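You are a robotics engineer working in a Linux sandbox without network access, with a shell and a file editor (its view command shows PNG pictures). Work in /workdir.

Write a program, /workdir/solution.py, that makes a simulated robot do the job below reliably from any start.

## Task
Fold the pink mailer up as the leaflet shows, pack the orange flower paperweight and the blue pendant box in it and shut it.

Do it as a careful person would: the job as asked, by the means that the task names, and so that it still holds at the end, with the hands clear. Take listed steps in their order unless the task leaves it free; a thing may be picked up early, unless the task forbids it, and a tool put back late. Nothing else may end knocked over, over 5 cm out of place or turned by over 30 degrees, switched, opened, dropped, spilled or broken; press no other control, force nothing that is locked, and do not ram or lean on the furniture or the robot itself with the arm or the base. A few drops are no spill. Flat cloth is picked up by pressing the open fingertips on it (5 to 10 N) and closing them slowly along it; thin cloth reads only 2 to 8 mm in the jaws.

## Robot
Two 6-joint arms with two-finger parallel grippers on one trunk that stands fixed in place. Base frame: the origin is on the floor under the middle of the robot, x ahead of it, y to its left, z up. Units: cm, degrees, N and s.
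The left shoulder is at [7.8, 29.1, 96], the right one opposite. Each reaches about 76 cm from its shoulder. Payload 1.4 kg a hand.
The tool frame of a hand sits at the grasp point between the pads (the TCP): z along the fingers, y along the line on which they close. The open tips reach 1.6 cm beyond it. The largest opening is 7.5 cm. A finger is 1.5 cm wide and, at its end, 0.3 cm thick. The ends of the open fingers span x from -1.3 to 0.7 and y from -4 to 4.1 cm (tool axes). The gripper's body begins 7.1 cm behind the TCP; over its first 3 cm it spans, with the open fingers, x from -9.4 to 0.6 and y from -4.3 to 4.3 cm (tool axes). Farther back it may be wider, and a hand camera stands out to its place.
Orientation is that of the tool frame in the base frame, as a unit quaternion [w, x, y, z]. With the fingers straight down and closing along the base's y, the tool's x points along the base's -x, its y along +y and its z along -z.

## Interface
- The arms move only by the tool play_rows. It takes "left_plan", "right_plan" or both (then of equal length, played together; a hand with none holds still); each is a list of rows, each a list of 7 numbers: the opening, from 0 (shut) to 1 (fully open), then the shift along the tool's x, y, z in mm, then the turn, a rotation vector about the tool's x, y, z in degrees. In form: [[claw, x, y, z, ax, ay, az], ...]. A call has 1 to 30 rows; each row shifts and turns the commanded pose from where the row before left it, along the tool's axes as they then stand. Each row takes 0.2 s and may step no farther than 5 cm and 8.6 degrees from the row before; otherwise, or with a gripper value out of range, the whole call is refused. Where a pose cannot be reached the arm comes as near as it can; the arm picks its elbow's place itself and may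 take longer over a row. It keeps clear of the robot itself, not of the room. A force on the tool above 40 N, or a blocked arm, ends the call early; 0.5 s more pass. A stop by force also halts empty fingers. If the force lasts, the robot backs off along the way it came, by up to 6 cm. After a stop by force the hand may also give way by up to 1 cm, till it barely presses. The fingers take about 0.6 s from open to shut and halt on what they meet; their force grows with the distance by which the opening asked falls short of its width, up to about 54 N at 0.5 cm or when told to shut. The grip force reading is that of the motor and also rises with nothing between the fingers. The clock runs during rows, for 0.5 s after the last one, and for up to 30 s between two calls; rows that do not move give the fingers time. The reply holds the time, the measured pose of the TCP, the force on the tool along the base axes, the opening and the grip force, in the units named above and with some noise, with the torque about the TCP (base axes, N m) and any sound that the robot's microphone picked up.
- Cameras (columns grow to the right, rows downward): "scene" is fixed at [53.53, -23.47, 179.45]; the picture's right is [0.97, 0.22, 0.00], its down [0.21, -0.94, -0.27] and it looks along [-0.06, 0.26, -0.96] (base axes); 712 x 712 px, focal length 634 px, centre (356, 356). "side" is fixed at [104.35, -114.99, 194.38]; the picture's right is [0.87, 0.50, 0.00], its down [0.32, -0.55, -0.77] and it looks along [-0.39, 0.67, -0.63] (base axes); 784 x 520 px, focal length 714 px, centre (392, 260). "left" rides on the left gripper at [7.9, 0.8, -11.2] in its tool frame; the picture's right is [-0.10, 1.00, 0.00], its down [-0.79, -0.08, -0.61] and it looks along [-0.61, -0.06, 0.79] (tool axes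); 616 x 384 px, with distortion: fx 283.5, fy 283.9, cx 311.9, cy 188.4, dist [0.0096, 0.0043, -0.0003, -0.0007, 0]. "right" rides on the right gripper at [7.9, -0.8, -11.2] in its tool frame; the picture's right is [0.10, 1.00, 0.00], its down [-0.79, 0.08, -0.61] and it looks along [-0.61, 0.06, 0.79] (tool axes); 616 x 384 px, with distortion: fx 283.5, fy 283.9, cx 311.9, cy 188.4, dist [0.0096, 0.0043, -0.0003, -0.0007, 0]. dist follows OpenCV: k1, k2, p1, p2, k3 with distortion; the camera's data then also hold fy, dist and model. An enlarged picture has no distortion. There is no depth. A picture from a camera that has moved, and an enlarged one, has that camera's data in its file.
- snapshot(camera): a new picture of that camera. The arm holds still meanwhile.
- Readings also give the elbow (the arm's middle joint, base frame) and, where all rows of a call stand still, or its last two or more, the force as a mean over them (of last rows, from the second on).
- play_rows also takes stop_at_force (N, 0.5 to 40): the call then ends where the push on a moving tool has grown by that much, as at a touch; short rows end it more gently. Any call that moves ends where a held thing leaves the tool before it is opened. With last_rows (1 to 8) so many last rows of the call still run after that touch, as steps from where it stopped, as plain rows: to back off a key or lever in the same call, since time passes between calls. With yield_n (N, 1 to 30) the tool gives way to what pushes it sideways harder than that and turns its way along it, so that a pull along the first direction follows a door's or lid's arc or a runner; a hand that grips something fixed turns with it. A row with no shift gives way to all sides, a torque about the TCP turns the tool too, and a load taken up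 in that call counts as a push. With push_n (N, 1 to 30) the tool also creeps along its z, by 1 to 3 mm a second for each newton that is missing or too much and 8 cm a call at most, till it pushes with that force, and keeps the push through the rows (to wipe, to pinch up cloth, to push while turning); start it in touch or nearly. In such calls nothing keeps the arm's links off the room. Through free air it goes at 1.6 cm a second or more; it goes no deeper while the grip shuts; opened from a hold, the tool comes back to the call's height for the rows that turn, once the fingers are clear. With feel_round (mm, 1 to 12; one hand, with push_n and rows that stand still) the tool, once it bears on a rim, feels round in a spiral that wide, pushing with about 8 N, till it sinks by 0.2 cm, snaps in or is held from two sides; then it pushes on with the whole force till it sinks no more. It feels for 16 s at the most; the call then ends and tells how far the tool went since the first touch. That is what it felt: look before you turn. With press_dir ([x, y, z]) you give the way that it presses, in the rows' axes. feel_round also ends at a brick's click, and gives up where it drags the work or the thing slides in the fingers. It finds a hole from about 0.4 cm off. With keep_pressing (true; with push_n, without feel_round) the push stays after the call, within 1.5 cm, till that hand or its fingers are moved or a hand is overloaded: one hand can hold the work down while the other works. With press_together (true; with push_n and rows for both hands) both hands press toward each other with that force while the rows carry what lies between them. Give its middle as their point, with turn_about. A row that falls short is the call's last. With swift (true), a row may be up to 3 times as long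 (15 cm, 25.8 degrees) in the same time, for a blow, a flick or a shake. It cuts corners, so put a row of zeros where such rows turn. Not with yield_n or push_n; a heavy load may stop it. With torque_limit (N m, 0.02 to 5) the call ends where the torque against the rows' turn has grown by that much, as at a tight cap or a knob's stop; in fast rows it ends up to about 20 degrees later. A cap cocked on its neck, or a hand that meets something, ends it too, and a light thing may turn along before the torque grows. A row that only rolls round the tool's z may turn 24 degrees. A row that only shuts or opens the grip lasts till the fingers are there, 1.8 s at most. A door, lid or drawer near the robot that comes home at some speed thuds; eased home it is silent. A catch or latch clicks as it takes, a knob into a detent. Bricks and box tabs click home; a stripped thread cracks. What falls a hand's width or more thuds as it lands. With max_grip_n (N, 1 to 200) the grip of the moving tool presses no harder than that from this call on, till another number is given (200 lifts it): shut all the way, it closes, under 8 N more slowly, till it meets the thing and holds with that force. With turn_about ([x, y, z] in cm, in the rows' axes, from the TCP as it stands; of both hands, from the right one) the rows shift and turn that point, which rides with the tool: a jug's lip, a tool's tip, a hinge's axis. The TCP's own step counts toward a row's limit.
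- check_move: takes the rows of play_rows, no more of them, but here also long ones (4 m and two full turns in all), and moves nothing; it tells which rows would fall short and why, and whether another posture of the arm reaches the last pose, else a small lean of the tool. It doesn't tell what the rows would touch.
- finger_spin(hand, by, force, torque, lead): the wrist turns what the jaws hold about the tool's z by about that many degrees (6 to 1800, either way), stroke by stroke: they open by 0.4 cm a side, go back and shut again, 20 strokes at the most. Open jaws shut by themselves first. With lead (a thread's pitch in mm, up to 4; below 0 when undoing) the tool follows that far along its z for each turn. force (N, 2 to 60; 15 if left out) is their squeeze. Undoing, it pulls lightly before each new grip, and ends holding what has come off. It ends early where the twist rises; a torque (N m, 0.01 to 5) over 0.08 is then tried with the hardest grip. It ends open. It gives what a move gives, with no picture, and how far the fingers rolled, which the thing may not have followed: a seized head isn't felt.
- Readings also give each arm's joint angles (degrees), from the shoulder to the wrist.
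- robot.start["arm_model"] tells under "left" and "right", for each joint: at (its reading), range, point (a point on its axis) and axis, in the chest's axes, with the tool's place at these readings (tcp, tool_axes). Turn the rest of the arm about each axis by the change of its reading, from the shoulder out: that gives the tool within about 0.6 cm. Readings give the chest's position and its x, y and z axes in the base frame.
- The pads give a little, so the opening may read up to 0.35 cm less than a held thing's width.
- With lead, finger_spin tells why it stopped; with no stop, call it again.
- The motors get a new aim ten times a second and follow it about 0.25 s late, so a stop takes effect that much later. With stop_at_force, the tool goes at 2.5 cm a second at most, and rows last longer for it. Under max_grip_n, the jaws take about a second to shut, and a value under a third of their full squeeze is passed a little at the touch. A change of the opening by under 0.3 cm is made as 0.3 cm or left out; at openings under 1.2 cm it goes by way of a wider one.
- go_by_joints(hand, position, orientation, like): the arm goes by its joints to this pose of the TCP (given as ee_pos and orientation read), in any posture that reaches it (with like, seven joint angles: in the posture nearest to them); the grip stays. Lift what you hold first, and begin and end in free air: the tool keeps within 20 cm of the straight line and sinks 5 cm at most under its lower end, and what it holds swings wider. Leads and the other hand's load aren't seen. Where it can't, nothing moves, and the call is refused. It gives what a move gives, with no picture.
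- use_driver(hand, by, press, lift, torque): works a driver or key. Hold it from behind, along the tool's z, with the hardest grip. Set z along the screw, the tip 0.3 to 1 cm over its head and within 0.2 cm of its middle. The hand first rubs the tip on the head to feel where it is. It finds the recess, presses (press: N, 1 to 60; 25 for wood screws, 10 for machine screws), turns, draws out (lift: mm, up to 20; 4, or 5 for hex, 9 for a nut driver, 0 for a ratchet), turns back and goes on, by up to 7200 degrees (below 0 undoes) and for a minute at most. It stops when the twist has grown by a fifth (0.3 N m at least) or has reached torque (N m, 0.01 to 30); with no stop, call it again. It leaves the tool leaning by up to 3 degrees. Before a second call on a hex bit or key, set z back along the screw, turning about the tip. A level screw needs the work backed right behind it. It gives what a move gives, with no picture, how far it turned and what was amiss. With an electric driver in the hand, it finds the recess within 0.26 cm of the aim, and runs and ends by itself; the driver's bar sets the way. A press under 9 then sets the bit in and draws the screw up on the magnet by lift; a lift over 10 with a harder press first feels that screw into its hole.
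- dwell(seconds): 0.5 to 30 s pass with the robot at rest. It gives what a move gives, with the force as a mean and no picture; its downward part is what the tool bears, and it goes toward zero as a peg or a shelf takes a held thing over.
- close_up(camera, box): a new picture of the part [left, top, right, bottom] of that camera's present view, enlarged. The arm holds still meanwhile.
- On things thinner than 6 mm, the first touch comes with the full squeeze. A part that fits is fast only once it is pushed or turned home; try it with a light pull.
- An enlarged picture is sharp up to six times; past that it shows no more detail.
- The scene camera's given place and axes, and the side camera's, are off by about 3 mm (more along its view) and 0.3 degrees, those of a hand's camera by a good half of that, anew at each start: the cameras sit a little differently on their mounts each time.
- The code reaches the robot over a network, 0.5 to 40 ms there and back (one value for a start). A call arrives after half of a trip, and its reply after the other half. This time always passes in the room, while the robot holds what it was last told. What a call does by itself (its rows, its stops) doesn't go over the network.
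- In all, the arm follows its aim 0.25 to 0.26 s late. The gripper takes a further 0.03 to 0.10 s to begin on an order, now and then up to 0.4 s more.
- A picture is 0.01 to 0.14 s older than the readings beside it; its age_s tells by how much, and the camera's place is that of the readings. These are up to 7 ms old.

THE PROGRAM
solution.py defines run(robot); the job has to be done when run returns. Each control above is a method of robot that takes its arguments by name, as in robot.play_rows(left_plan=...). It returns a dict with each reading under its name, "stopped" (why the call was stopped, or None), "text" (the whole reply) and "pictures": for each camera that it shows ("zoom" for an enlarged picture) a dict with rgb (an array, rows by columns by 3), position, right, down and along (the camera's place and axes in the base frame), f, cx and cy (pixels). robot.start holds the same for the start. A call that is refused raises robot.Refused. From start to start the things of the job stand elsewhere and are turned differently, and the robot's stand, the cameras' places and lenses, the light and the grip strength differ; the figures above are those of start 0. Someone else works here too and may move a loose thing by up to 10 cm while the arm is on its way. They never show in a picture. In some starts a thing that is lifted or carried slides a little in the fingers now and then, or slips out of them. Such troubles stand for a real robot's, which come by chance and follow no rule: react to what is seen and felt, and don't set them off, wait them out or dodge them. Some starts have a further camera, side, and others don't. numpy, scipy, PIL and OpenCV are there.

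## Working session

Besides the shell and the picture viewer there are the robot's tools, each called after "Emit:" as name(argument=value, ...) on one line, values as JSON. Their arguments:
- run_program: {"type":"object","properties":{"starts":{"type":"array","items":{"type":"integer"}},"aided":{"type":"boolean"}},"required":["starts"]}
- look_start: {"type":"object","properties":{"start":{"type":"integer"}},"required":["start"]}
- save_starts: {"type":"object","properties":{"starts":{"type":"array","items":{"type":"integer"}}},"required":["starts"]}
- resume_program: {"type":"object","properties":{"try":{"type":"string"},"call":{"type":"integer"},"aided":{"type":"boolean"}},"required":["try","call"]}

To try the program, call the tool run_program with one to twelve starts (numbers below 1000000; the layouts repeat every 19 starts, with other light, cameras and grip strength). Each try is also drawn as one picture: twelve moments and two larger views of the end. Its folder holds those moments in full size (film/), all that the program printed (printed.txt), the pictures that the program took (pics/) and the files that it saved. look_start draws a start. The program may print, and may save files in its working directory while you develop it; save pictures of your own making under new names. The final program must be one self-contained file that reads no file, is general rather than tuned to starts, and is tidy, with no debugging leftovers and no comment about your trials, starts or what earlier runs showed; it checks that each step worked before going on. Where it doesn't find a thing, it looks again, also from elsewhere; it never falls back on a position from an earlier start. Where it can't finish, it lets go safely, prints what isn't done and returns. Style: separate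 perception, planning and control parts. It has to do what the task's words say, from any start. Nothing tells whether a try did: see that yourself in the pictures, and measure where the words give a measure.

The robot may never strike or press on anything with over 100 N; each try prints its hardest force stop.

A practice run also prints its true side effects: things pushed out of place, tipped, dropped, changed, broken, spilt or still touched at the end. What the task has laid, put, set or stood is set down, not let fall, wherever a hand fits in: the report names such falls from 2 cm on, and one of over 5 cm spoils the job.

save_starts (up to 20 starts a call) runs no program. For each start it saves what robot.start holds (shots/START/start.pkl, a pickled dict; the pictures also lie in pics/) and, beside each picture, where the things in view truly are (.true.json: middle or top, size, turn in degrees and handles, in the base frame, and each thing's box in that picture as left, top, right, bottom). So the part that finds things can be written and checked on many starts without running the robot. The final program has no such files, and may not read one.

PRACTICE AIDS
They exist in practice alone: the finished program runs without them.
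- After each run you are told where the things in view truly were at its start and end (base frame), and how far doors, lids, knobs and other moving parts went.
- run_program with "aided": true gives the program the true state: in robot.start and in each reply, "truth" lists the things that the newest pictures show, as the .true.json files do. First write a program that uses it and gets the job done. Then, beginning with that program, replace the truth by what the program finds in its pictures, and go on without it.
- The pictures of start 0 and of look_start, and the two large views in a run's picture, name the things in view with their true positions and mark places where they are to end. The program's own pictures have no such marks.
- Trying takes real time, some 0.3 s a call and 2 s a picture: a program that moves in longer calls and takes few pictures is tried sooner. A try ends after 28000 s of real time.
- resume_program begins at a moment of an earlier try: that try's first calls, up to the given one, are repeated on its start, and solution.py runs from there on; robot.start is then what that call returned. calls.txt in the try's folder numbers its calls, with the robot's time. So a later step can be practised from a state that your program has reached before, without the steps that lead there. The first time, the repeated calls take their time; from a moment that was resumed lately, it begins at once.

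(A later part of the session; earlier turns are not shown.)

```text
   in_place [-0.01  0.01  0.04] 0.93 190
LOOK [ 41.18  13.73 -81.29] FW=92 BW=90 TF=83 RFE=96 RBE=88 ROW=90 RWT=80 RIW=100 RLW=92 LFE=87 LBE=88 LOW=90 LWT=80 LIW=100 LLW=88 agree 0.94 cpu 5.4
TRUE [ 41.9  13.6 -81. ] FW=91 BW=90 TF=81 RFE=90 RBE=89 ROW=90 RWT=80 RIW=99 RLW=91 LFE=89 LBE=89 LOW=90 LWT=80 LIW=99 LLW=89 | err [-0.72  0.13 -0.29] RFE=7
MARK 729  stage 8 t 0 real 2542
STEP tip the lid call 729
  plan left 6
   in_place [ 0.   -0.01  0.02] 0.94 144
TEXT 747 ['stopped in row 1 (left hand): the held thing left the tool; the commanded pose is now the measured one']
LOOK [ 41.19  13.4  -81.82] FW=91 BW=91 L=32 TF=82 RFE=96 RBE=88 ROW=90 RWT=80 RIW=100 RLW=92 LFE=87 LBE=88 LOW=90 LWT=80 LIW=100 LLW=87 agree 0.96 cpu 13.7
TRUE [ 41.9  13.3 -82. ] FW=91 BW=91 L=31 TF=81 RFE=90 RBE=89 ROW=90 RWT=80 RIW=99 RLW=91 LFE=90 LBE=90 LOW=90 LWT=80 LIW=99 LLW=89 | err [-0.71  0.1   0.18] RFE=7
MARK 755  stage 8 t 0 real 2628
STEP shut the lid call 755
  plan left 0
   in_place [-0.   -0.01  0.14] 0.93 97
LOOK [ 42.07  13.59 -81.32] FW=90 BW=91 L=86 TF=84 RFE=92 RBE=88 ROW=90 RWT=80 RIW=100 RLW=70 LFE=87 LBE=88 LOW=90 LWT=80 LIW=100 LLW=66 agree 0.87 cpu 12.2
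TRUE [ 42.8  13.4 -81. ] FW=89 BW=91 L=85 TF=94 RFE=89 RBE=89 ROW=90 RWT=80 RIW=99 RLW=91 LFE=89 LBE=90 LOW=90 LWT=80 LIW=99 LLW=89 | err [-0.73  0.19 -0.32] TF=-11 RFE=3 RLW=-21 LLW=-23
MARK 782  stage 8 t 0 real 2740
STEP press the lid home call 782
  plan left 0
   in_place [ 0.02 -0.01 -0.07] 0.91 72
LOOK [ 43.25  14.1  -80.67] FW=90 BW=92 L=90 TF=84 RFE=93 RBE=88 ROW=90 RWT=80 RIW=100 RLW=70 LFE=87 LBE=88 LOW=90 LWT=80 LIW=100 LLW=65 agree 0.95 cpu 5.8
TRUE [ 44.   13.9 -81. ] FW=89 BW=91 L=91 TF=88 RFE=89 RBE=89 ROW=90 RWT=80 RIW=99 RLW=91 LFE=89 LBE=90 LOW=90 LWT=80 LIW=99 LLW=89 | err [-0.75  0.2   0.33] TF=-4 RFE=3 RLW=-21 LLW=-23
MARK 800  stage 8 t 0 real 2827

start 135: the program ran to its end; ended at 1655 s after 849 calls; force stops 0; side effects: none; picture: runs/109_start135/film.png
truly, at the start (base frame, cm): pink mailer middle [32.1, 16.1, 74.1], turned -15.0 degrees; orange flower paperweight middle [55.0, -10.1, 76.2], turned -26.0 degrees; pink mailer inside top [32.2, 16.5, 74.3], turned -15.0 degrees; blue pendant box middle [59.6, -0.7, 76.1], turned -21.0 degrees; pink mailer back wall middle [34.1, 23.7, 74.1], turned to -0.0 degrees (shut 90.0, open 0.0); pink mailer lid middle [36.1, 31.0, 74.1], turned to -0.0 degrees (shut 90.0, open 0.0); pink mailer left back ear middle [23.7, 26.3, 74.1], turned to 0.0 degrees (shut 90.0, open 0.0); pink mailer right back ear middle [44.4, 20.8, 74.1], turned to 0.0 degrees (shut 90.0, open 0.0); pink mailer left outer wall middle [21.0, 19.0, 74.1], turned to -0.0 degrees (shut 90.0, open 0.0); pink mailer left lid wing middle [26.8, 33.6, 74.1], turned to 0.0 degrees (shut 90.0, open 0.0); pink mailer right outer wall middle [43.2, 13.2, 74.1], turned to -0.0 degrees (shut 90.0,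 open 0.0); pink mailer front wall middle [30.1, 8.6, 74.1], turned to 0.0 degrees (shut 90.0, open 0.0); pink mailer right lid wing middle [45.4, 28.7, 74.1], turned to 0.0 degrees (shut 90.0, open 0.0); pink mailer left wall top middle [18.1, 19.8, 74.1], turned to -0.0 degrees (shut 90.0, open 0.0); pink mailer tuck flap middle [37.9, 38.1, 74.1], turned to -0.0 degrees (shut 90.0, open 0.0); pink mailer right wall top middle [46.1, 12.4, 74.1], turned to -0.0 degrees (shut 90.0, open 0.0)
truly, at the end (base frame, cm): pink mailer middle [44.0, 11.4, 74.1], turned -83.0 degrees; orange flower paperweight middle [45.2, 8.2, 75.4], turned -9.0 degrees; pink mailer inside top [44.4, 11.5, 74.3], turned -83.0 degrees; blue pendant box middle [43.7, 14.9, 75.3], turned 101.0 degrees; pink mailer left wall top middle [42.9, 19.9, 79.5], turned to 82.0 degrees (shut 90.0, open 0.0); pink mailer left front ear middle [39.9, 19.5, 76.7], turned to 89.4 degrees (shut 90.0, open 0.0); pink mailer left outer wall middle [42.8, 20.2, 76.8], turned to 89.5 degrees (shut 90.0, open 0.0); pink mailer left lid wing middle [43.0, 19.0, 77.3], turned to 91.1 degrees (shut 90.0, open 0.0); pink mailer left inner wall middle [42.9, 19.5, 77.0], turned to 97.1 degrees (shut 90.0, open 0.0); pink mailer left back ear middle [45.7, 20.2, 76.6], turned to 89.4 degrees (shut 90.0, open 0.0); pink mailer lid middle [44.0, 11.4, 79.2], turned to 91.4 degrees (shut 90.0, open 0.0); pink mailer front wall middle [38.8, 10.7, 76.8], turned to 89.3 degrees (shut 90.0, open 0.0); pink mailer tuck flap middle [39.1, 10.8, 76.7], turned to 88.1 degrees (shut 90.0, open 0.0); pink mailer back wall middle [49.0, 12.1, 76.8], turned to 91.2 degrees (shut 90.0, open 0.0); mailer leaflet middle [64.2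, 37.7, 87.3], turned -50.0 degrees; pink mailer right wall top middle [45.1, 3.0, 79.5], turned to 79.4 degrees (shut 90.0, open 0.0)
truly, parts that move: pink mailer back wall turns from 90 (shut) to 0 (open) degrees: -0 at the start, -0.1 to 91.5 on the way, 91.2 at the end; pink mailer lid turns from 90 (shut) to 0 (open) degrees: -0 at the start, -9.9 to 91.5 on the way, 91.4 at the end; pink mailer left back ear turns from 90 (shut) to 0 (open) degrees: 0 at the start, -0.3 to 147.9 on the way, 89.4 at the end; pink mailer right back ear turns from 90 (shut) to 0 (open) degrees: 0 at the start, 0 to 148.1 on the way, 89.4 at the end; pink mailer left outer wall turns from 90 (shut) to 0 (open) degrees: -0 at the start, -0.3 to 90.6 on the way, 89.5 at the end; pink mailer left lid wing turns from 90 (shut) to 0 (open) degrees: 0 at the start, 0 to 153.7 on the way, 91.1 at the end; pink mailer right outer wall turns from 90 (shut) to 0 (open) degrees: -0 at the start, -0.1 to 90.6 on the way, 89.6 at the end; pink mailer front wall turns from 90 (shut) to 0 (open) degrees: 0 at the start, 0 to 160 on the way, 89.3 at the end
=90 RWT=79 RIW=100 RLW=64 LFE=89 LBE=89 LOW=90 LWT=82 LIW=97 LLW=92 | err [-0.08  0.09  0.36] 
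MARK 724  stage 7 t 0 real 2437
STEP fold in the right lid wing call 724
  plan right 19
   in_place [-0.01  0.01  0.02] 0.93 105
LOOK [ 43.8   11.77 -80.84] FW=91 BW=92 L=-2 TF=1 RFE=96 RBE=89 ROW=90 RWT=80 RIW=100 RLW=93 LFE=92 LBE=89 LOW=90 LWT=80 LIW=100 LLW=92 agree 0.94 cpu 3.4
TRUE [ 43.9  11.7 -81. ] FW=91 BW=90 RFE=90 RBE=90 ROW=90 RWT=79 RIW=100 RLW=92 LFE=89 LBE=89 LOW=90 LWT=82 LIW=97 LLW=92 | err [-0.1   0.07  0.16] RFE=6
MARK 749  stage 7 t 0 real 2546
STAGE tuck the lid in
STEP bend the tuck flap call 749
  plan left 14
   in_place [-0.03  0.   -0.13] 0.89 91
LOOK [ 43.9   11.72 -81.87] FW=91 BW=90 TF=57 RFE=96 RBE=89 ROW=90 RWT=80 RIW=100 RLW=93 LFE=92 LBE=89 LOW=90 LWT=80 LIW=100 LLW=91 agree 0.95 cpu 5.4
TRUE [ 44.   11.7 -82. ] FW=90 BW=90 L=1 TF=57 RFE=90 RBE=89 ROW=90 RWT=79 RIW=100 RLW=92 LFE=89 LBE=89 LOW=90 LWT=82 LIW=97 LLW=91 | err [-0.1   0.02  0.13] RFE=7
MARK 772  stage 8 t 0 real 2674
STEP fold in the tuck flap call 772
  plan left 2
   in_place [-0.01  0.01  0.06] 0.95 211
LOOK [ 43.15  11.7  -81.85] FW=91 BW=91 TF=82 RFE=92 RBE=89 ROW=91 RWT=80 RIW=100 RLW=93 LFE=92 LBE=89 LOW=90 LWT=80 LIW=100 LLW=91 agree 0.92 cpu 5.0
TRUE [ 43.2  11.6 -82. ] FW=90 BW=90 TF=81 RFE=90 RBE=89 ROW=90 RWT=79 RIW=100 RLW=92 LFE=89 LBE=89 LOW=90 LWT=82 LIW=97 LLW=91 | err [-0.05  0.1   0.15] 
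MARK 794  stage 8 t 0 real 2739
STEP tip the lid call 794
  plan left 8
   in_place [-0.    0.01  0.11] 0.91 209
TEXT 814 ['stopped in row 1 (left hand): the held thing left the tool; the commanded pose is now the measured one']
LOOK [ 43.43  11.29 -82.43] FW=92 BW=92 L=31 TF=85 RFE=96 RBE=89 ROW=91 RWT=80 RIW=100 RLW=93 LFE=92 LBE=89 LOW=90 LWT=80 LIW=100 LLW=91 agree 0.94 cpu 12.9
TRUE [ 43.5  11.2 -82. ] FW=91 BW=91 L=32 TF=81 RFE=90 RBE=89 ROW=90 RWT=79 RIW=100 RLW=92 LFE=89 LBE=90 LOW=90 LWT=82 LIW=97 LLW=91 | err [-0.07  0.09 -0.43] TF=4 RFE=7
MARK 822  stage 8 t 0 real 2835
STEP shut the lid call 822
  plan left 0
   in_place [-0.01 -0.05  0.03] 0.85 44
LOOK [ 43.85  11.47 -82.55] FW=90 BW=92 L=91 TF=83 RFE=88 RBE=89 ROW=90 RWT=80 RIW=100 RLW=75 LFE=88 LBE=89 LOW=90 LWT=80 LIW=100 LLW=67 agree 0.94 cpu 11.9
TRUE [ 44.   11.4 -83. ] FW=89 BW=91 L=91 TF=88 RFE=89 RBE=89 ROW=90 RWT=79 RIW=100 RLW=92 LFE=89 LBE=89 LOW=90 LWT=82 LIW=97 LLW=91 | err [-0.15  0.07  0.45] TF=-5 RLW=-17 LLW=-24
MARK 849  stage 8 t 0 real 2947

start 137: the program ran to its end; ended at 1816 s after 943 calls; force stops 1, the hardest at 40 N; side effects: none; picture: runs/109_start137/film.png
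truly, at the start (base frame, cm): pink mailer middle [33.0, 10.8, 74.1], turned -62.0 degrees; orange flower paperweight middle [59.1, -12.7, 76.2], turned 30.0 degrees; pink mailer inside top [33.3, 11.0, 74.3], turned -62.0 degrees; blue pendant box middle [53.8, -3.6, 76.1], turned 35.0 degrees; pink mailer right front ear middle [31.2, -2.3, 74.1], turned to -0.0 degrees (shut 90.0, open 0.0); pink mailer right inner wall middle [41.0, -4.6, 74.1], turned to -0.0 degrees (shut 90.0, open 0.0); pink mailer right wall top middle [39.7, -2.1, 74.1], turned to -0.0 degrees (shut 90.0, open 0.0); pink mailer right outer wall middle [38.3, 0.6, 74.1], turned to -0.0 degrees (shut 90.0, open 0.0); pink mailer front wall middle [26.1, 7.2, 74.1], turned to 0.0 degrees (shut 90.0, open 0.0); pink mailer left outer wall middle [27.7, 21.0, 74.1], turned to -0.0 degrees (shut 90.0, open 0.0); pink mailer left front ear middle [21.2, 16.8, 74.1], turned to -0.0 degrees (shut 90.0, open 0.0); pink mailer back wall middle [39.9, 14.4, 74.1], turned to -0.0 degrees (shut 90.0, open 0.0); pink mailer left wall top middle [26.3, 23.6, 74.1], turned to -0.0 degrees (shut 90.0, open 0.0); pink mailer left back ear middle [34.8, 23.8, 74.1], turned to 0.0 degrees (shut 90.0, open 0.0); pink mailer left inner wall middle [25.0, 26.2, 74.1], turned to -0.0 degrees (shut 90.0, open 0.0); pink mailer right back ear middle [44.7, 4.8, 74.1], turned to 0.0 degrees (shut 90.0, open 0.0)
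truly, at the end (base frame, cm): pink mailer middle [41.7, 12.5, 74.1], turned -91.0 degrees; orange flower paperweight middle [42.4, 9.0, 75.4], turned 107.0 degrees; pink mailer inside top [42.1, 12.5, 74.3], turned -91.0 degrees; blue pendant box middle [41.9, 15.6, 75.3], turned 90.0 degrees; pink mailer left wall top middle [41.9, 21.0, 79.5], turned to 83.3 degrees (shut 90.0, open 0.0); pink mailer left front ear middle [38.9, 21.1, 76.7], turned to 89.4 degrees (shut 90.0, open 0.0); pink mailer left outer wall middle [41.9, 21.4, 76.8], turned to 89.5 degrees (shut 90.0, open 0.0); pink mailer left lid wing middle [41.9, 20.2, 77.4], turned to 90.8 degrees (shut 90.0, open 0.0); pink mailer left inner wall middle [41.9, 20.7, 77.0], turned to 95.8 degrees (shut 90.0, open 0.0); pink mailer left back ear middle [44.7, 21.0, 76.6], turned to 89.4 degrees (shut 90.0, open 0.0); pink mailer lid middle [41.8, 12.5, 79.3], turned to 91.0 degrees (shut 90.0, open 0.0); pink mailer front wall middle [36.6, 12.6, 76.8], turned to 89.3 degrees (shut 90.0, open 0.0); pink mailer tuck flap middle [36.9, 12.6, 76.8], turned to 88.5 degrees (shut 90.0, open 0.0); pink mailer back wall middle [46.8, 12.4, 76.8], turned to 91.1 degrees (shut 90.0, open 0.0); pink mailer right wall top middle [41.6, 4.0, 79.4], turned to 94.2 degrees (shut 90.0, open 0.0); pink mailer right lid wing middle [41.7, 4.9, 77.4], turned to 91.4 degrees (shut 90.0, open 0.0)
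truly, parts that move: pink mailer right front ear turns from 90 (shut) to 0 (open) degrees: -0 at the start, -76.4 to 151.4 on the way, 89.4 at the end; pink mailer right inner wall turns from 90 (shut) to 0 (open) degrees: -0 at the start, -0 to 108.9 on the way, 85 at the end; pink mailer right wall top turns from 90 (shut) to 0 (open) degrees: -0 at the start, -0 to 98.2 on the way, 94.2 at the end; pink mailer right outer wall turns from 90 (shut) to 0 (open) degrees: -0 at the start, -0.1 to 90.8 on the way, 89.5 at the end; pink mailer front wall turns from 90 (shut) to 0 (open) degrees: 0 at the start, 0 to 160.3 on the way, 89.3 at the end; pink mailer left outer wall turns from 90 (shut) to 0 (open) degrees: -0 at the start, -0.1 to 90.6 on the way, 89.5 at the end; pink mailer left front ear turns from 90 (shut) to 0 (open) degrees: -0 at the start, -76.4 to 157.5 on the way, 89.4 at the end; pink mailer back wall turns from 90 (shut) to 0 (open) degrees: -0 at the start, -0.1 to 91.5 on the way, 91.1 at the end
n the right lid wing call 815
  plan right 17
   in_place [0.   0.01 0.05] 0.95 152
LOOK [ 42.46  12.57 -88.41] FW=91 BW=91 RFE=92 RBE=92 ROW=90 RWT=80 RIW=100 RLW=92 LFE=94 LBE=92 LOW=90 LWT=80 LIW=100 LLW=92 agree 0.94 cpu 3.0
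TRUE [ 41.9  12.8 -88. ] FW=90 BW=90 RFE=89 RBE=89 ROW=90 RWT=94 RIW=85 RLW=91 LFE=89 LBE=89 LOW=90 LWT=83 LIW=96 LLW=91 | err [ 0.56 -0.23 -0.41] RWT=-14 RIW=15 LFE=5 LWT=-3 LIW=4
MARK 841  stage 7 t 0 real 2880
STAGE tuck the lid in
STEP bend the tuck flap call 841
  plan left 9
   in_place [0.   0.01 0.06] 0.92 81
LOOK [ 42.57  12.56 -88.94] FW=91 BW=90 L=-1 TF=58 RFE=96 RBE=92 ROW=90 RWT=80 RIW=100 RLW=93 LFE=92 LBE=92 LOW=90 LWT=80 LIW=100 LLW=91 agree 0.93 cpu 5.7
TRUE [ 41.9  12.8 -89. ] FW=91 BW=89 TF=56 RFE=89 RBE=89 ROW=90 RWT=94 RIW=85 RLW=91 LFE=89 LBE=89 LOW=90 LWT=83 LIW=96 LLW=91 | err [ 0.67 -0.24  0.06] RFE=7 RWT=-14 RIW=15 LWT=-3 LIW=4
MARK 864  stage 8 t 0 real 3016
STEP fold in the tuck flap call 864
  plan left 4
   in_place [-0.    0.01 -0.02] 0.92 199
TEXT 881 ['stopped in row 2 (left hand): the held thing left the tool; the commanded pose is now the measured one']
LOOK [ 42.41  12.5  -90.34] FW=91 BW=90 L=-2 TF=84 RFE=96 RBE=92 ROW=91 RWT=80 RIW=100 RLW=93 LFE=92 LBE=92 LOW=90 LWT=80 LIW=100 LLW=91 agree 0.94 cpu 8.2
TRUE [ 41.8  12.8 -90. ] FW=91 BW=90 L=-1 TF=82 RFE=89 RBE=89 ROW=90 RWT=94 RIW=85 RLW=91 LFE=89 LBE=89 LOW=90 LWT=83 LIW=96 LLW=91 | err [ 0.61 -0.3  -0.34] RFE=7 RWT=-14 RIW=15 LWT=-3 LIW=4
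MARK 891  stage 8 t 0 real 3092
STEP tip the lid call 891
  plan left 15
   in_place [-0.    0.02  0.06] 0.94 129
LOOK [ 42.21  12.14 -92.01] FW=91 BW=91 L=31 TF=83 RFE=96 RBE=92 ROW=91 RWT=80 RIW=100 RLW=92 LFE=92 LBE=92 LOW=90 LWT=80 LIW=100 LLW=93 agree 0.94 cpu 11.7
TRUE [ 41.6  12.4 -92. ] FW=91 BW=91 L=30 TF=82 RFE=89 RBE=89 ROW=90 RWT=94 RIW=85 RLW=91 LFE=89 LBE=89 LOW=90 LWT=83 LIW=96 LLW=91 | err [ 0.61 -0.26 -0.01] RFE=7 RWT=-14 RIW=15 LWT=-3 LIW=4
MARK 914  stage 8 t 0 real 3173
STEP shut the lid call 914
  plan left 0
   in_place [-0.    0.02  0.11] 0.89 50
LOOK [ 42.34  12.28 -91.44] FW=90 BW=91 L=91 TF=84 RFE=108 RBE=92 ROW=90 RWT=80 RIW=100 RLW=72 LFE=92 LBE=92 LOW=90 LWT=80 LIW=100 LLW=66 agree 0.92 cpu 11.8
TRUE [ 41.7  12.5 -91. ] FW=89 BW=91 L=91 TF=88 RFE=89 RBE=89 ROW=90 RWT=94 RIW=85 RLW=91 LFE=89 LBE=89 LOW=90 LWT=83 LIW=96 LLW=91 | err [ 0.64 -0.22 -0.44] TF=-4 RFE=19 RWT=-14 RIW=15 RLW=-20 LWT=-3 LIW=4 LLW=-25
MARK 943  stage 8 t 0 real 3287

start 138: the program ran to its end; ended at 1574 s after 801 calls; force stops 0; side effects: none; picture: runs/109_start138/film.png
truly, at the start (base frame, cm): pink mailer middle [34.5, 20.2, 74.2], turned -128.0 degrees; orange flower paperweight middle [35.7, -9.7, 76.2], turned -130.0 degrees; pink mailer inside top [34.8, 20.0, 74.3], turned -128.0 degrees; blue pendant box middle [43.7, -16.4, 76.1], turned -125.0 degrees; pink mailer front wall middle [28.3, 24.9, 74.2], turned to -0.0 degrees (shut 90.0, open 0.0); pink mailer left front ear middle [34.9, 33.4, 74.2], turned to -0.0 degrees (shut 90.0, open 0.0); pink mailer left outer wall middle [41.5, 29.3, 74.2], turned to 0.0 degrees (shut 90.0, open 0.0); pink mailer back wall middle [40.7, 15.4, 74.2], turned to 0.0 degrees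 (shut 90.0, open 0.0); pink mailer right front ear middle [21.9, 16.4, 74.2], turned to -0.0 degrees (shut 90.0, open 0.0); pink mailer right outer wall middle [27.5, 11.1, 74.2], turned to -0.0 degrees (shut 90.0, open 0.0); pink mailer left wall top middle [43.3, 31.7, 74.2], turned to 0.0 degrees (shut 90.0, open 0.0); pink mailer left back ear middle [47.1, 24.0, 74.1], turned to 0.0 degrees (shut 90.0, open 0.0); pink mailer right wall top middle [25.7, 8.7, 74.2], turned to -0.0 degrees (shut 90.0, open 0.0); pink mailer right back ear middle [34.0, 7.0, 74.2], turned to -0.0 degrees (shut 90.0, open 0.0); pink mailer left inner wall middle [45.1, 34.0, 74.2], turned to 0.0 degrees (shut 90.0, open 0.0); pink mailer right inner wall middle [23.9, 6.4, 74.2], turned to -0.0 degrees (shut 90.0, open 0.0)
truly, at the end (base frame, cm): pink mailer middle [37.2, 11.1, 74.1], turned -81.0 degrees; pink mailer inside top [37.6, 11.2, 74.3], turned -81.0 degrees; blue pendant box middle [37.4, 14.2, 75.3], turned -80.0 degrees; pink mailer left wall top middle [35.9, 19.5, 79.5], turned to 81.2 degrees (shut 90.0, open 0.0); pink mailer left front ear middle [33.0, 19.1, 76.7], turned to 89.4 degrees (shut 90.0, open 0.0); pink mailer left outer wall middle [35.8, 19.9, 76.8], turned to 89.5 degrees (shut 90.0, open 0.0); pink mailer left lid wing middle [36.1, 18.8, 77.4], turned to 88.8 degrees (shut 90.0, open 0.0); pink mailer left inner wall middle [35.9, 19.2, 77.0], turned to 98.0 degrees (shut 90.0, open 0.0); pink mailer left back ear middle [38.7, 19.9, 76.6], turned to 89.5 degrees (shut 90.0, open 0.0); pink mailer lid middle [37.2, 11.1, 79.3], turned to 90.7 degrees (shut 90.0, open 0.0); pink mailer tuck flap middle [32.3, 10.4, 76.8], turned to 88.9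 degrees (shut 90.0, open 0.0); pink mailer front wall middle [32.1, 10.3, 76.8], turned to 89.3 degrees (shut 90.0, open 0.0); pink mailer back wall middle [42.2, 11.9, 76.8], turned to 91.1 degrees (shut 90.0, open 0.0); purple gift board middle [40.3, -13.5, 74.5], turned -130.0 degrees; pink mailer right wall top middle [38.5, 2.7, 79.5], turned to 80.9 degrees (shut 90.0, open 0.0); pink mailer right lid wing middle [38.4, 3.6, 77.4], turned to 92.2 degrees (shut 90.0, open 0.0)
truly, parts that move: pink mailer front wall turns from 90 (shut) to 0 (open) degrees: -0 at the start, -0 to 151.9 on the way, 89.3 at the end; pink mailer left front ear turns from 90 (shut) to 0 (open) degrees: -0 at the start, -48.5 to 155.6 on the way, 89.4 at the end; pink mailer left outer wall turns from 90 (shut) to 0 (open) degrees: 0 at the start, -0.2 to 90.6 on the way, 89.5 at the end; pink mailer back wall turns from 90 (shut) to 0 (open) degrees: 0 at the start, 0 to 91.4 on the way, 91.1 at the end; pink mailer right front ear turns from 90 (shut) to 0 (open) degrees: -0 at the start, -48.5 to 158.4 on the way, 89.4 at the end; pink mailer right outer wall turns from 90 (shut) to 0 (open) degrees: -0 at the start, -0.1 to 90.7 on the way, 89.5 at the end; pink mailer left wall top turns from 90 (shut) to 0 (open) degrees: 0 at the start, -0.1 to 96.2 on the way, 81.2 at the end; pink mailer left back ear turns from 90 (shut) to 0 (open) degrees: 0 at the start, 0 to 152 on the way, 89.5 at the end
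=89 ROW=90 RWT=80 RIW=100 RLW=63 LFE=88 LBE=92 LOW=90 LWT=80 LIW=100 LLW=87 agree 0.91 cpu 1.7
TRUE [ 37.6  11.6 -81. ] FW=91 BW=90 RFE=90 RBE=89 ROW=90 RWT=81 RIW=98 RLW=63 LFE=90 LBE=89 LOW=90 LWT=81 LIW=98 LLW=86 | err [0.24 0.14 0.21] 
MARK 686  stage 7 t 0 real 2322
STEP fold in the right lid wing call 686
  plan right 14
   in_place [-0.01  0.02 -0.01] 0.86 117
LOOK [ 37.93  11.62 -80.63] FW=91 BW=92 L=-1 RFE=88 RBE=89 ROW=90 RWT=80 RIW=100 RLW=92 LFE=88 LBE=92 LOW=91 LWT=80 LIW=100 LLW=87 agree 0.90 cpu 1.6
TRUE [ 37.7  11.5 -81. ] FW=91 BW=90 L=1 RFE=90 RBE=89 ROW=90 RWT=81 RIW=98 RLW=92 LFE=90 LBE=89 LOW=90 LWT=81 LIW=98 LLW=86 | err [0.23 0.12 0.37] 
MARK 711  stage 7 t 0 real 2411
STAGE tuck the lid in
STEP bend the tuck flap call 711
  plan right 14
   in_place [-0.01  0.01  0.01] 0.87 137
LOOK [ 38.13  11.72 -80.02] FW=92 BW=91 TF=58 RFE=88 RBE=89 ROW=90 RWT=80 RIW=100 RLW=93 LFE=88 LBE=92 LOW=91 LWT=80 LIW=100 LLW=86 agree 0.85 cpu 2.8
TRUE [ 37.9  11.6 -80. ] FW=91 BW=90 TF=57 RFE=90 RBE=89 ROW=90 RWT=81 RIW=98 RLW=92 LFE=89 LBE=89 LOW=90 LWT=81 LIW=98 LLW=86 | err [ 0.23  0.12 -0.02] 
MARK 733  stage 8 t 0 real 2529
STEP fold in the tuck flap call 733
  plan left 0
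   in_place [-0.02  0.02  0.17] 0.87 83
LOOK [ 37.08  11.65 -81.12] FW=92 BW=90 L=-2 TF=81 RFE=88 RBE=89 ROW=90 RWT=80 RIW=100 RLW=93 LFE=88 LBE=92 LOW=91 LWT=80 LIW=100 LLW=87 agree 0.87 cpu 2.5
TRUE [ 36.9  11.5 -81. ] FW=91 BW=90 L=-1 TF=79 RFE=90 RBE=89 ROW=90 RWT=81 RIW=98 RLW=92 LFE=89 LBE=89 LOW=90 LWT=81 LIW=98 LLW=86 | err [ 0.18  0.15 -0.12] 
MARK 755  stage 8 t 0 real 2583
STEP tip the lid call 755
  plan left 13
   in_place [-0.02  0.01  0.1 ] 0.76 60
LOOK [ 36.94  11.24 -80.58] FW=92 BW=91 L=32 TF=81 RFE=88 RBE=89 ROW=90 RWT=80 RIW=100 RLW=93 LFE=88 LBE=92 LOW=90 LWT=80 LIW=100 LLW=88 agree 0.91 cpu 6.6
TRUE [ 36.7  11.1 -81. ] FW=91 BW=91 L=32 TF=80 RFE=90 RBE=89 ROW=90 RWT=81 RIW=98 RLW=92 LFE=89 LBE=90 LOW=90 LWT=81 LIW=98 LLW=86 | err [0.24 0.14 0.42] 
MARK 775  stage 8 t 0 real 2647
STEP shut the lid call 775
  plan left 0
   in_place [0.01 0.01 0.  ] 0.88 64
LOOK [ 37.37  11.26 -81.39] FW=90 BW=92 L=91 TF=118 RFE=88 RBE=89 ROW=90 RWT=80 RIW=100 RLW=73 LFE=88 LBE=92 LOW=91 LWT=80 LIW=100 LLW=65 agree 0.94 cpu 6.2
TRUE [ 37.2  11.1 -81. ] FW=89 BW=91 L=91 TF=89 RFE=89 RBE=89 ROW=90 RWT=81 RIW=98 RLW=92 LFE=89 LBE=90 LOW=90 LWT=81 LIW=98 LLW=89 | err [ 0.17  0.16 -0.39] TF=29 RLW=-19 LLW=-24
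MARK 801  stage 8 t 0 real 2751

start 140: the program ran to its end; ended at 1478 s after 773 calls; force stops 0; side effects: none; picture: runs/109_start140/film.png
truly, at the start (base frame, cm): pink mailer middle [48.6, 22.3, 74.2], turned -105.0 degrees; orange flower paperweight middle [45.6, -13.9, 76.2], turned -130.0 degrees; pink mailer inside top [49.0, 22.2, 74.3], turned -105.0 degrees; blue pendant box middle [53.6, -20.7, 76.1], turned -125.0 degrees; pink mailer front wall middle [41.1, 24.3, 74.2], turned to 0.0 degrees (shut 90.0, open 0.0); pink mailer right front ear middle [38.5, 13.9, 74.2], turned to -0.0 degrees (shut 90.0, open 0.0); pink mailer left front ear middle [44.0, 34.6, 74.1], turned to 0.0 degrees (shut 90.0, open 0.0); pink mailer right outer wall middle [45.7, 11.2, 74.2], turned to -0.0 degrees (shut 90.0, open 0.0); pink mailer right wall top middle [44.9, 8.3, 74.2], turned to -0.0 degrees (shut 90.0, open 0.0); pink mailer right inner wall middle [44.2, 5.5, 74.2], turned to -0.0 degrees (shut 90.0, open 0.0); pink mailer left outer wall middle [51.6, 33.4, 74.2], turned to 0.0 degrees (shut 90.0, open 0.0); pink mailer left wall top middle [52.3, 36.3, 74.2], turned to 0.0 degrees (shut 90.0, open 0.0); pink mailer back wall middle [56.2, 20.3, 74.2], turned to 0.0 degrees (shut 90.0, open 0.0); pink mailer right back ear middle [53.3, 10.0, 74.2], turned to -0.0 degrees (shut 90.0, open 0.0); pink mailer left inner wall middle [53.1, 39.1, 74.2], turned to 0.0 degrees (shut 90.0, open 0.0); pink mailer left back ear middle [58.8, 30.7, 74.2], turned to 0.0 degrees (shut 90.0, open 0.0)
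truly, at the end (base frame, cm): pink mailer middle [41.3, 12.0, 74.1], turned -96.0 degrees; orange flower paperweight middle [42.1, 8.8, 75.4], turned -81.0 degrees; pink mailer inside top [41.7, 12.0, 74.3], turned -96.0 degrees; blue pendant box middle [41.6, 15.5, 75.3], turned -89.0 degrees; pink mailer left wall top middle [42.1, 20.5, 79.5], turned to 84.4 degrees (shut 90.0, open 0.0); pink mailer left front ear middle [39.2, 20.8, 76.7], turned to 89.4 degrees (shut 90.0, open 0.0); pink mailer left lid wing middle [42.1, 19.6, 77.5], turned to 91.7 degrees (shut 90.0, open 0.0); pink mailer left outer wall middle [42.2, 20.8, 76.8], turned to 89.5 degrees (shut 90.0, open 0.0); pink mailer left inner wall middle [42.1, 20.1, 76.9], turned to 94.7 degrees (shut 90.0, open 0.0); pink mailer left back ear middle [45.0, 20.2, 76.6], turned to 89.4 degrees (shut 90.0, open 0.0); pink mailer lid middle [41.4, 12.0, 79.4], turned to 89.9 degrees (shut 90.0, open 0.0); pink mailer tuck flap middle [36.5, 12.5, 77.0], turned to 89.7 degrees (shut 90.0, open 0.0); pink mailer front wall middle [36.2, 12.5, 76.8], turned to 89.3 degrees (shut 90.0, open 0.0); pink mailer back wall middle [46.4, 11.5, 76.8], turned to 91.1 degrees (shut 90.0, open 0.0); purple gift board middle [50.2, -17.8, 74.5], turned -130.0 degrees; pink mailer right wall top middle [40.5, 3.5, 79.5], turned to 81.5 degrees (shut 90.0, open 0.0)
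truly, parts that move: pink mailer front wall turns from 90 (shut) to 0 (open) degrees: 0 at the start, 0 to 158.5 on the way, 89.3 at the end; pink mailer right front ear turns from 90 (shut) to 0 (open) degrees: -0 at the start, -70.9 to 147.6 on the way, 89.4 at the end; pink mailer left front ear turns from 90 (shut) to 0 (open) degrees: 0 at the start, -70.9 to 150.7 on the way, 89.4 at the end; pink mailer right outer wall turns from 90 (shut) to 0 (open) degrees: -0 at the start, -0.1 to 90.5 on the way, 89.5 at the end; pink mailer right wall top turns from 90 (shut) to 0 (open) degrees: -0 at the start, -0.1 to 98.4 on the way, 81.5 at the end; pink mailer right inner wall turns from 90 (shut) to 0 (open) degrees: -0 at the start, -0 to 110.8 on the way, 97.7 at the end; pink mailer left outer wall turns from 90 (shut) to 0 (open) degrees: 0 at the start, -0.4 to 90.5 on the way, 89.5 at the end; pink mailer left wall top turns from 90 (shut) to 0 (open) degrees: 0 at the start, -0.1 to 92.8 on the way, 84.4 at the end
t lid wing call 645
  plan right 16
   in_place [-0.    0.    0.11] 0.94 156
LOOK [ 40.7   12.44 -97.  ] FW=92 BW=91 RFE=92 RBE=89 ROW=88 RWT=80 RIW=100 RLW=89 LFE=88 LBE=91 LOW=90 LWT=80 LIW=100 LLW=93 agree 0.93 cpu 1.6
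TRUE [ 40.8  12.2 -97. ] FW=91 BW=90 RFE=89 RBE=89 ROW=90 RWT=81 RIW=98 RLW=90 LFE=89 LBE=89 LOW=90 LWT=85 LIW=94 LLW=92 | err [-0.1   0.24 -0.  ] LWT=-5 LIW=6
MARK 670  stage 7 t 0 real 2265
STAGE tuck the lid in
STEP bend the tuck flap call 670
  plan right 15
   in_place [-0.    0.01  0.07] 0.91 126
LOOK [ 40.8   12.42 -96.46] FW=91 BW=90 L=-2 TF=60 RFE=92 RBE=89 ROW=89 RWT=80 RIW=100 RLW=89 LFE=88 LBE=91 LOW=90 LWT=80 LIW=100 LLW=93 agree 0.92 cpu 2.9
TRUE [ 40.9  12.2 -96. ] FW=91 BW=89 L=-1 TF=59 RFE=90 RBE=89 ROW=90 RWT=81 RIW=98 RLW=90 LFE=89 LBE=89 LOW=90 LWT=84 LIW=95 LLW=92 | err [-0.1   0.22 -0.46] LWT=-4 LIW=5
MARK 692  stage 8 t 0 real 2345
STEP fold in the tuck flap call 692
  plan left 7
   in_place [0.01 0.02 0.1 ] 0.90 210
LOOK [ 40.43  12.65 -96.3 ] FW=91 BW=91 L=-2 TF=81 RFE=92 RBE=89 ROW=89 RWT=80 RIW=100 RLW=89 LFE=88 LBE=91 LOW=90 LWT=80 LIW=100 LLW=92 agree 0.93 cpu 2.5
TRUE [ 40.6  12.4 -96. ] FW=91 BW=90 TF=79 RFE=90 RBE=89 ROW=90 RWT=81 RIW=98 RLW=90 LFE=89 LBE=89 LOW=90 LWT=84 LIW=95 LLW=92 | err [-0.17  0.25 -0.3 ] LWT=-4 LIW=5
MARK 717  stage 8 t 0 real 2408
STEP tip the lid call 717
  plan left 15
   in_place [0.01 0.01 0.02] 0.92 137
TEXT 734 ['stopped in row 1 (left hand): the held thing left the tool; the commanded pose is now the measured one']
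TEXT 735 ['stopped in row 5 (left hand): the held thing left the tool; the commanded pose is now the measured one']
LOOK [ 41.09  12.13 -95.88] FW=91 BW=91 L=31 TF=83 RFE=92 RBE=89 ROW=89 RWT=80 RIW=100 RLW=90 LFE=88 LBE=91 LOW=90 LWT=80 LIW=100 LLW=95 agree 0.94 cpu 6.4
TRUE [ 41.2  11.9 -96. ] FW=91 BW=91 L=31 TF=82 RFE=89 RBE=89 ROW=90 RWT=82 RIW=98 RLW=90 LFE=89 LBE=89 LOW=90 LWT=84 LIW=95 LLW=92 | err [-0.11  0.23  0.12] LWT=-4 LIW=5
MARK 743  stage 8 t 0 real 2480
STEP shut the lid call 743
  plan left 0
   in_place [-0.02  0.04  0.17] 0.88 58
LOOK [ 41.22  12.27 -95.35] FW=90 BW=91 L=90 TF=84 RFE=92 RBE=89 ROW=89 RWT=80 RIW=100 RLW=73 LFE=88 LBE=91 LOW=90 LWT=80 LIW=100 LLW=68 agree 0.94 cpu 6.7
TRUE [ 41.3  12.  -96. ] FW=89 BW=91 L=90 TF=90 RFE=89 RBE=89 ROW=90 RWT=82 RIW=98 RLW=90 LFE=89 LBE=89 LOW=90 LWT=84 LIW=95 LLW=92 | err [-0.08  0.27  0.65] TF=-6 RLW=-17 LWT=-4 LIW=5 LLW=-24
MARK 773  stage 8 t 0 real 2586

start 142: the program ran to its end; ended at 1512 s after 769 calls; force stops 0; side effects: none; picture: runs/109_start142/film.png
truly, at the start (base frame, cm): pink mailer middle [41.9, 21.3, 74.1], turned -86.0 degrees; orange flower paperweight middle [52.8, -17.4, 76.2], turned -56.0 degrees; pink mailer inside top [42.3, 21.4, 74.3], turned -86.0 degrees; blue pendant box middle [61.5, -11.6, 76.1], turned -51.0 degrees; pink mailer front wall middle [34.1, 20.8, 74.1], turned to 0.0 degrees (shut 90.0, open 0.0); pink mailer right front ear middle [35.0, 10.1, 74.1], turned to -0.0 degrees (shut 90.0, open 0.0); pink mailer right outer wall middle [42.7, 9.9, 74.1], turned to -0.0 degrees (shut 90.0, open 0.0); pink mailer right wall top middle [42.9, 6.9, 74.1], turned to -0.0 degrees (shut 90.0, open 0.0); pink mailer left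 front ear middle [33.4, 31.5, 74.1], turned to -0.0 degrees (shut 90.0, open 0.0); pink mailer right inner wall middle [43.1, 4.0, 74.1], turned to -0.0 degrees (shut 90.0, open 0.0); pink mailer left outer wall middle [41.0, 32.8, 74.1], turned to -0.0 degrees (shut 90.0, open 0.0); pink mailer right back ear middle [50.3, 11.2, 74.1], turned to 0.0 degrees (shut 90.0, open 0.0); pink mailer back wall middle [49.6, 21.9, 74.1], turned to -0.0 degrees (shut 90.0, open 0.0); pink mailer left wall top middle [40.8, 35.8, 74.1], turned to -0.0 degrees (shut 90.0, open 0.0); pink mailer left back ear middle [48.7, 32.6, 74.1], turned to 0.0 degrees (shut 90.0, open 0.0); pink mailer left inner wall middle [40.6, 38.7, 74.1], turned to -0.0 degrees (shut 90.0, open 0.0)
truly, at the end (base frame, cm): pink mailer middle [43.5, 7.6, 74.1], turned -84.0 degrees; orange flower paperweight middle [44.7, 4.0, 75.4], turned 0.0 degrees; pink mailer inside top [43.9, 7.6, 74.3], turned -84.0 degrees; blue pendant box middle [43.8, 10.5, 75.3], turned -83.0 degrees; pink mailer left wall top middle [42.6, 16.0, 79.5], turned to 81.0 degrees (shut 90.0, open 0.0); pink mailer left front ear middle [39.7, 15.7, 76.7], turned to 89.4 degrees (shut 90.0, open 0.0); pink mailer left outer wall middle [42.6, 16.4, 76.8], turned to 89.5 degrees (shut 90.0, open 0.0); pink mailer left lid wing middle [42.7, 15.2, 77.4], turned to 91.0 degrees (shut 90.0, open 0.0); pink mailer left inner wall middle [42.6, 15.7, 77.0], turned to 98.2 degrees (shut 90.0, open 0.0); pink mailer left back ear middle [45.4, 16.3, 76.6], turned to 89.5 degrees (shut 90.0, open 0.0); pink mailer lid middle [43.6, 7.6, 79.4], turned to 90.0 degrees (shut 90.0, open 0.0); pink mailer tuck flap middle [38.7, 7.0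, 76.9], turned to 89.5 degrees (shut 90.0, open 0.0); pink mailer front wall middle [38.4, 7.0, 76.8], turned to 89.3 degrees (shut 90.0, open 0.0); pink mailer back wall middle [48.6, 8.1, 76.8], turned to 91.1 degrees (shut 90.0, open 0.0); pink mailer right wall top middle [44.5, -0.9, 79.5], turned to 80.9 degrees (shut 90.0, open 0.0); pink mailer right front ear middle [41.6, -1.2, 76.7], turned to 89.4 degrees (shut 90.0, open 0.0)
truly, parts that move: pink mailer front wall turns from 90 (shut) to 0 (open) degrees: 0 at the start, 0 to 158.3 on the way, 89.3 at the end; pink mailer right front ear turns from 90 (shut) to 0 (open) degrees: -0 at the start, -69.7 to 153.2 on the way, 89.4 at the end; pink mailer right outer wall turns from 90 (shut) to 0 (open) degrees: -0 at the start, -0.1 to 90.6 on the way, 89.5 at the end; pink mailer right wall top turns from 90 (shut) to 0 (open) degrees: -0 at the start, -0 to 94.5 on the way, 80.9 at the end; pink mailer left front ear turns from 90 (shut) to 0 (open) degrees: -0 at the start, -69.7 to 158.6 on the way, 89.4 at the end; pink mailer right inner wall turns from 90 (shut) to 0 (open) degrees: -0 at the start, -0.1 to 106.1 on the way, 98.2 at the end; pink mailer left outer wall turns from 90 (shut) to 0 (open) degrees: -0 at the start, -0.1 to 90.7 on the way, 89.5 at the end; pink mailer right back ear turns from 90 (shut) to 0 (open) degrees: 0 at the start, 0 to 147.2 on the way, 89.5 at the end
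 LBE=88 LOW=90 LWT=80 LIW=100 LLW=91 agree 0.88 cpu 3.7
TRUE [ 42.8   7.9 -83. ] FW=91 BW=90 L=-1 RFE=90 RBE=89 ROW=90 RWT=81 RIW=98 RLW=63 LFE=90 LBE=89 LOW=90 LWT=81 LIW=98 LLW=91 | err [-0.53 -0.09 -0.53] RFE=-8
MARK 646  stage 7 t 0 real 2310
STEP fold in the right lid wing call 646
  plan right 13
   in_place [-0.    0.01 -0.14] 0.85 140
LOOK [ 42.4    7.78 -83.87] FW=92 BW=92 L=-2 TF=1 RFE=92 RBE=88 ROW=90 RWT=80 RIW=100 RLW=93 LFE=88 LBE=88 LOW=90 LWT=80 LIW=100 LLW=91 agree 0.88 cpu 3.4
TRUE [ 42.9   7.9 -84. ] FW=91 BW=90 RFE=90 RBE=89 ROW=90 RWT=81 RIW=98 RLW=92 LFE=90 LBE=89 LOW=90 LWT=81 LIW=98 LLW=91 | err [-0.5  -0.12  0.13] 
MARK 671  stage 7 t 0 real 2409
STAGE tuck the lid in
STEP bend the tuck flap call 671
  plan right 13
   in_place [ 0.    0.01 -0.06] 0.85 158
LOOK [ 42.47   7.93 -83.17] FW=92 BW=91 TF=57 RFE=96 RBE=88 ROW=90 RWT=80 RIW=100 RLW=93 LFE=88 LBE=88 LOW=90 LWT=80 LIW=100 LLW=91 agree 0.87 cpu 5.5
TRUE [ 43.   8. -83.] FW=91 BW=90 L=1 TF=56 RFE=90 RBE=89 ROW=90 RWT=81 RIW=98 RLW=92 LFE=90 LBE=89 LOW=90 LWT=81 LIW=98 LLW=91 | err [-0.53 -0.07 -0.17] RFE=6
MARK 695  stage 8 t 0 real 2540
STEP fold in the tuck flap call 695
  plan left 2
   in_place [-0.01  0.01 -0.04] 0.83 56
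LOOK [ 42.9    7.7  -83.36] FW=91 BW=92 TF=84 RFE=80 RBE=88 ROW=90 RWT=80 RIW=100 RLW=93 LFE=88 LBE=88 LOW=90 LWT=80 LIW=100 LLW=91 agree 0.90 cpu 5.7
TRUE [ 43.4   7.8 -83. ] FW=91 BW=91 L=1 TF=81 RFE=90 RBE=89 ROW=90 RWT=81 RIW=98 RLW=91 LFE=90 LBE=90 LOW=90 LWT=81 LIW=98 LLW=91 | err [-0.5  -0.1  -0.36] RFE=-9
MARK 718  stage 8 t 0 real 2603
STEP tip the lid call 718
  plan left 10
   in_place [0.02 0.01 0.06] 0.83 49
LOOK [ 42.3    7.33 -83.75] FW=91 BW=92 L=31 TF=84 RFE=80 RBE=88 ROW=90 RWT=80 RIW=100 RLW=93 LFE=88 LBE=88 LOW=90 LWT=80 LIW=100 LLW=92 agree 0.90 cpu 13.6
TRUE [ 42.8   7.4 -84. ] FW=91 BW=91 L=32 TF=82 RFE=89 RBE=90 ROW=90 RWT=81 RIW=98 RLW=91 LFE=90 LBE=90 LOW=90 LWT=81 LIW=98 LLW=91 | err [-0.5  -0.07  0.25] RFE=-9
MARK 741  stage 8 t 0 real 2686
STEP shut the lid call 741
  plan left 0
   in_place [-0.   -0.   -0.07] 0.87 85
LOOK [ 43.04   7.51 -83.78] FW=90 BW=92 L=90 TF=84 RFE=81 RBE=88 ROW=90 RWT=80 RIW=100 RLW=88 LFE=81 LBE=88 LOW=90 LWT=80 LIW=100 LLW=88 agree 0.91 cpu 12.2
TRUE [ 43.5   7.6 -84. ] FW=89 BW=91 L=90 TF=90 RFE=89 RBE=90 ROW=90 RWT=81 RIW=98 RLW=91 LFE=89 LBE=90 LOW=90 LWT=81 LIW=98 LLW=91 | err [-0.46 -0.09  0.22] TF=-6 RFE=-9 RLW=-3 LFE=-9
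MARK 769  stage 8 t 0 real 2807

start 147: the program ran to its end; ended at 745 s after 373 calls; force stops 0; side effects: pm board was pushed out of place; picture: runs/109_start147/film.png
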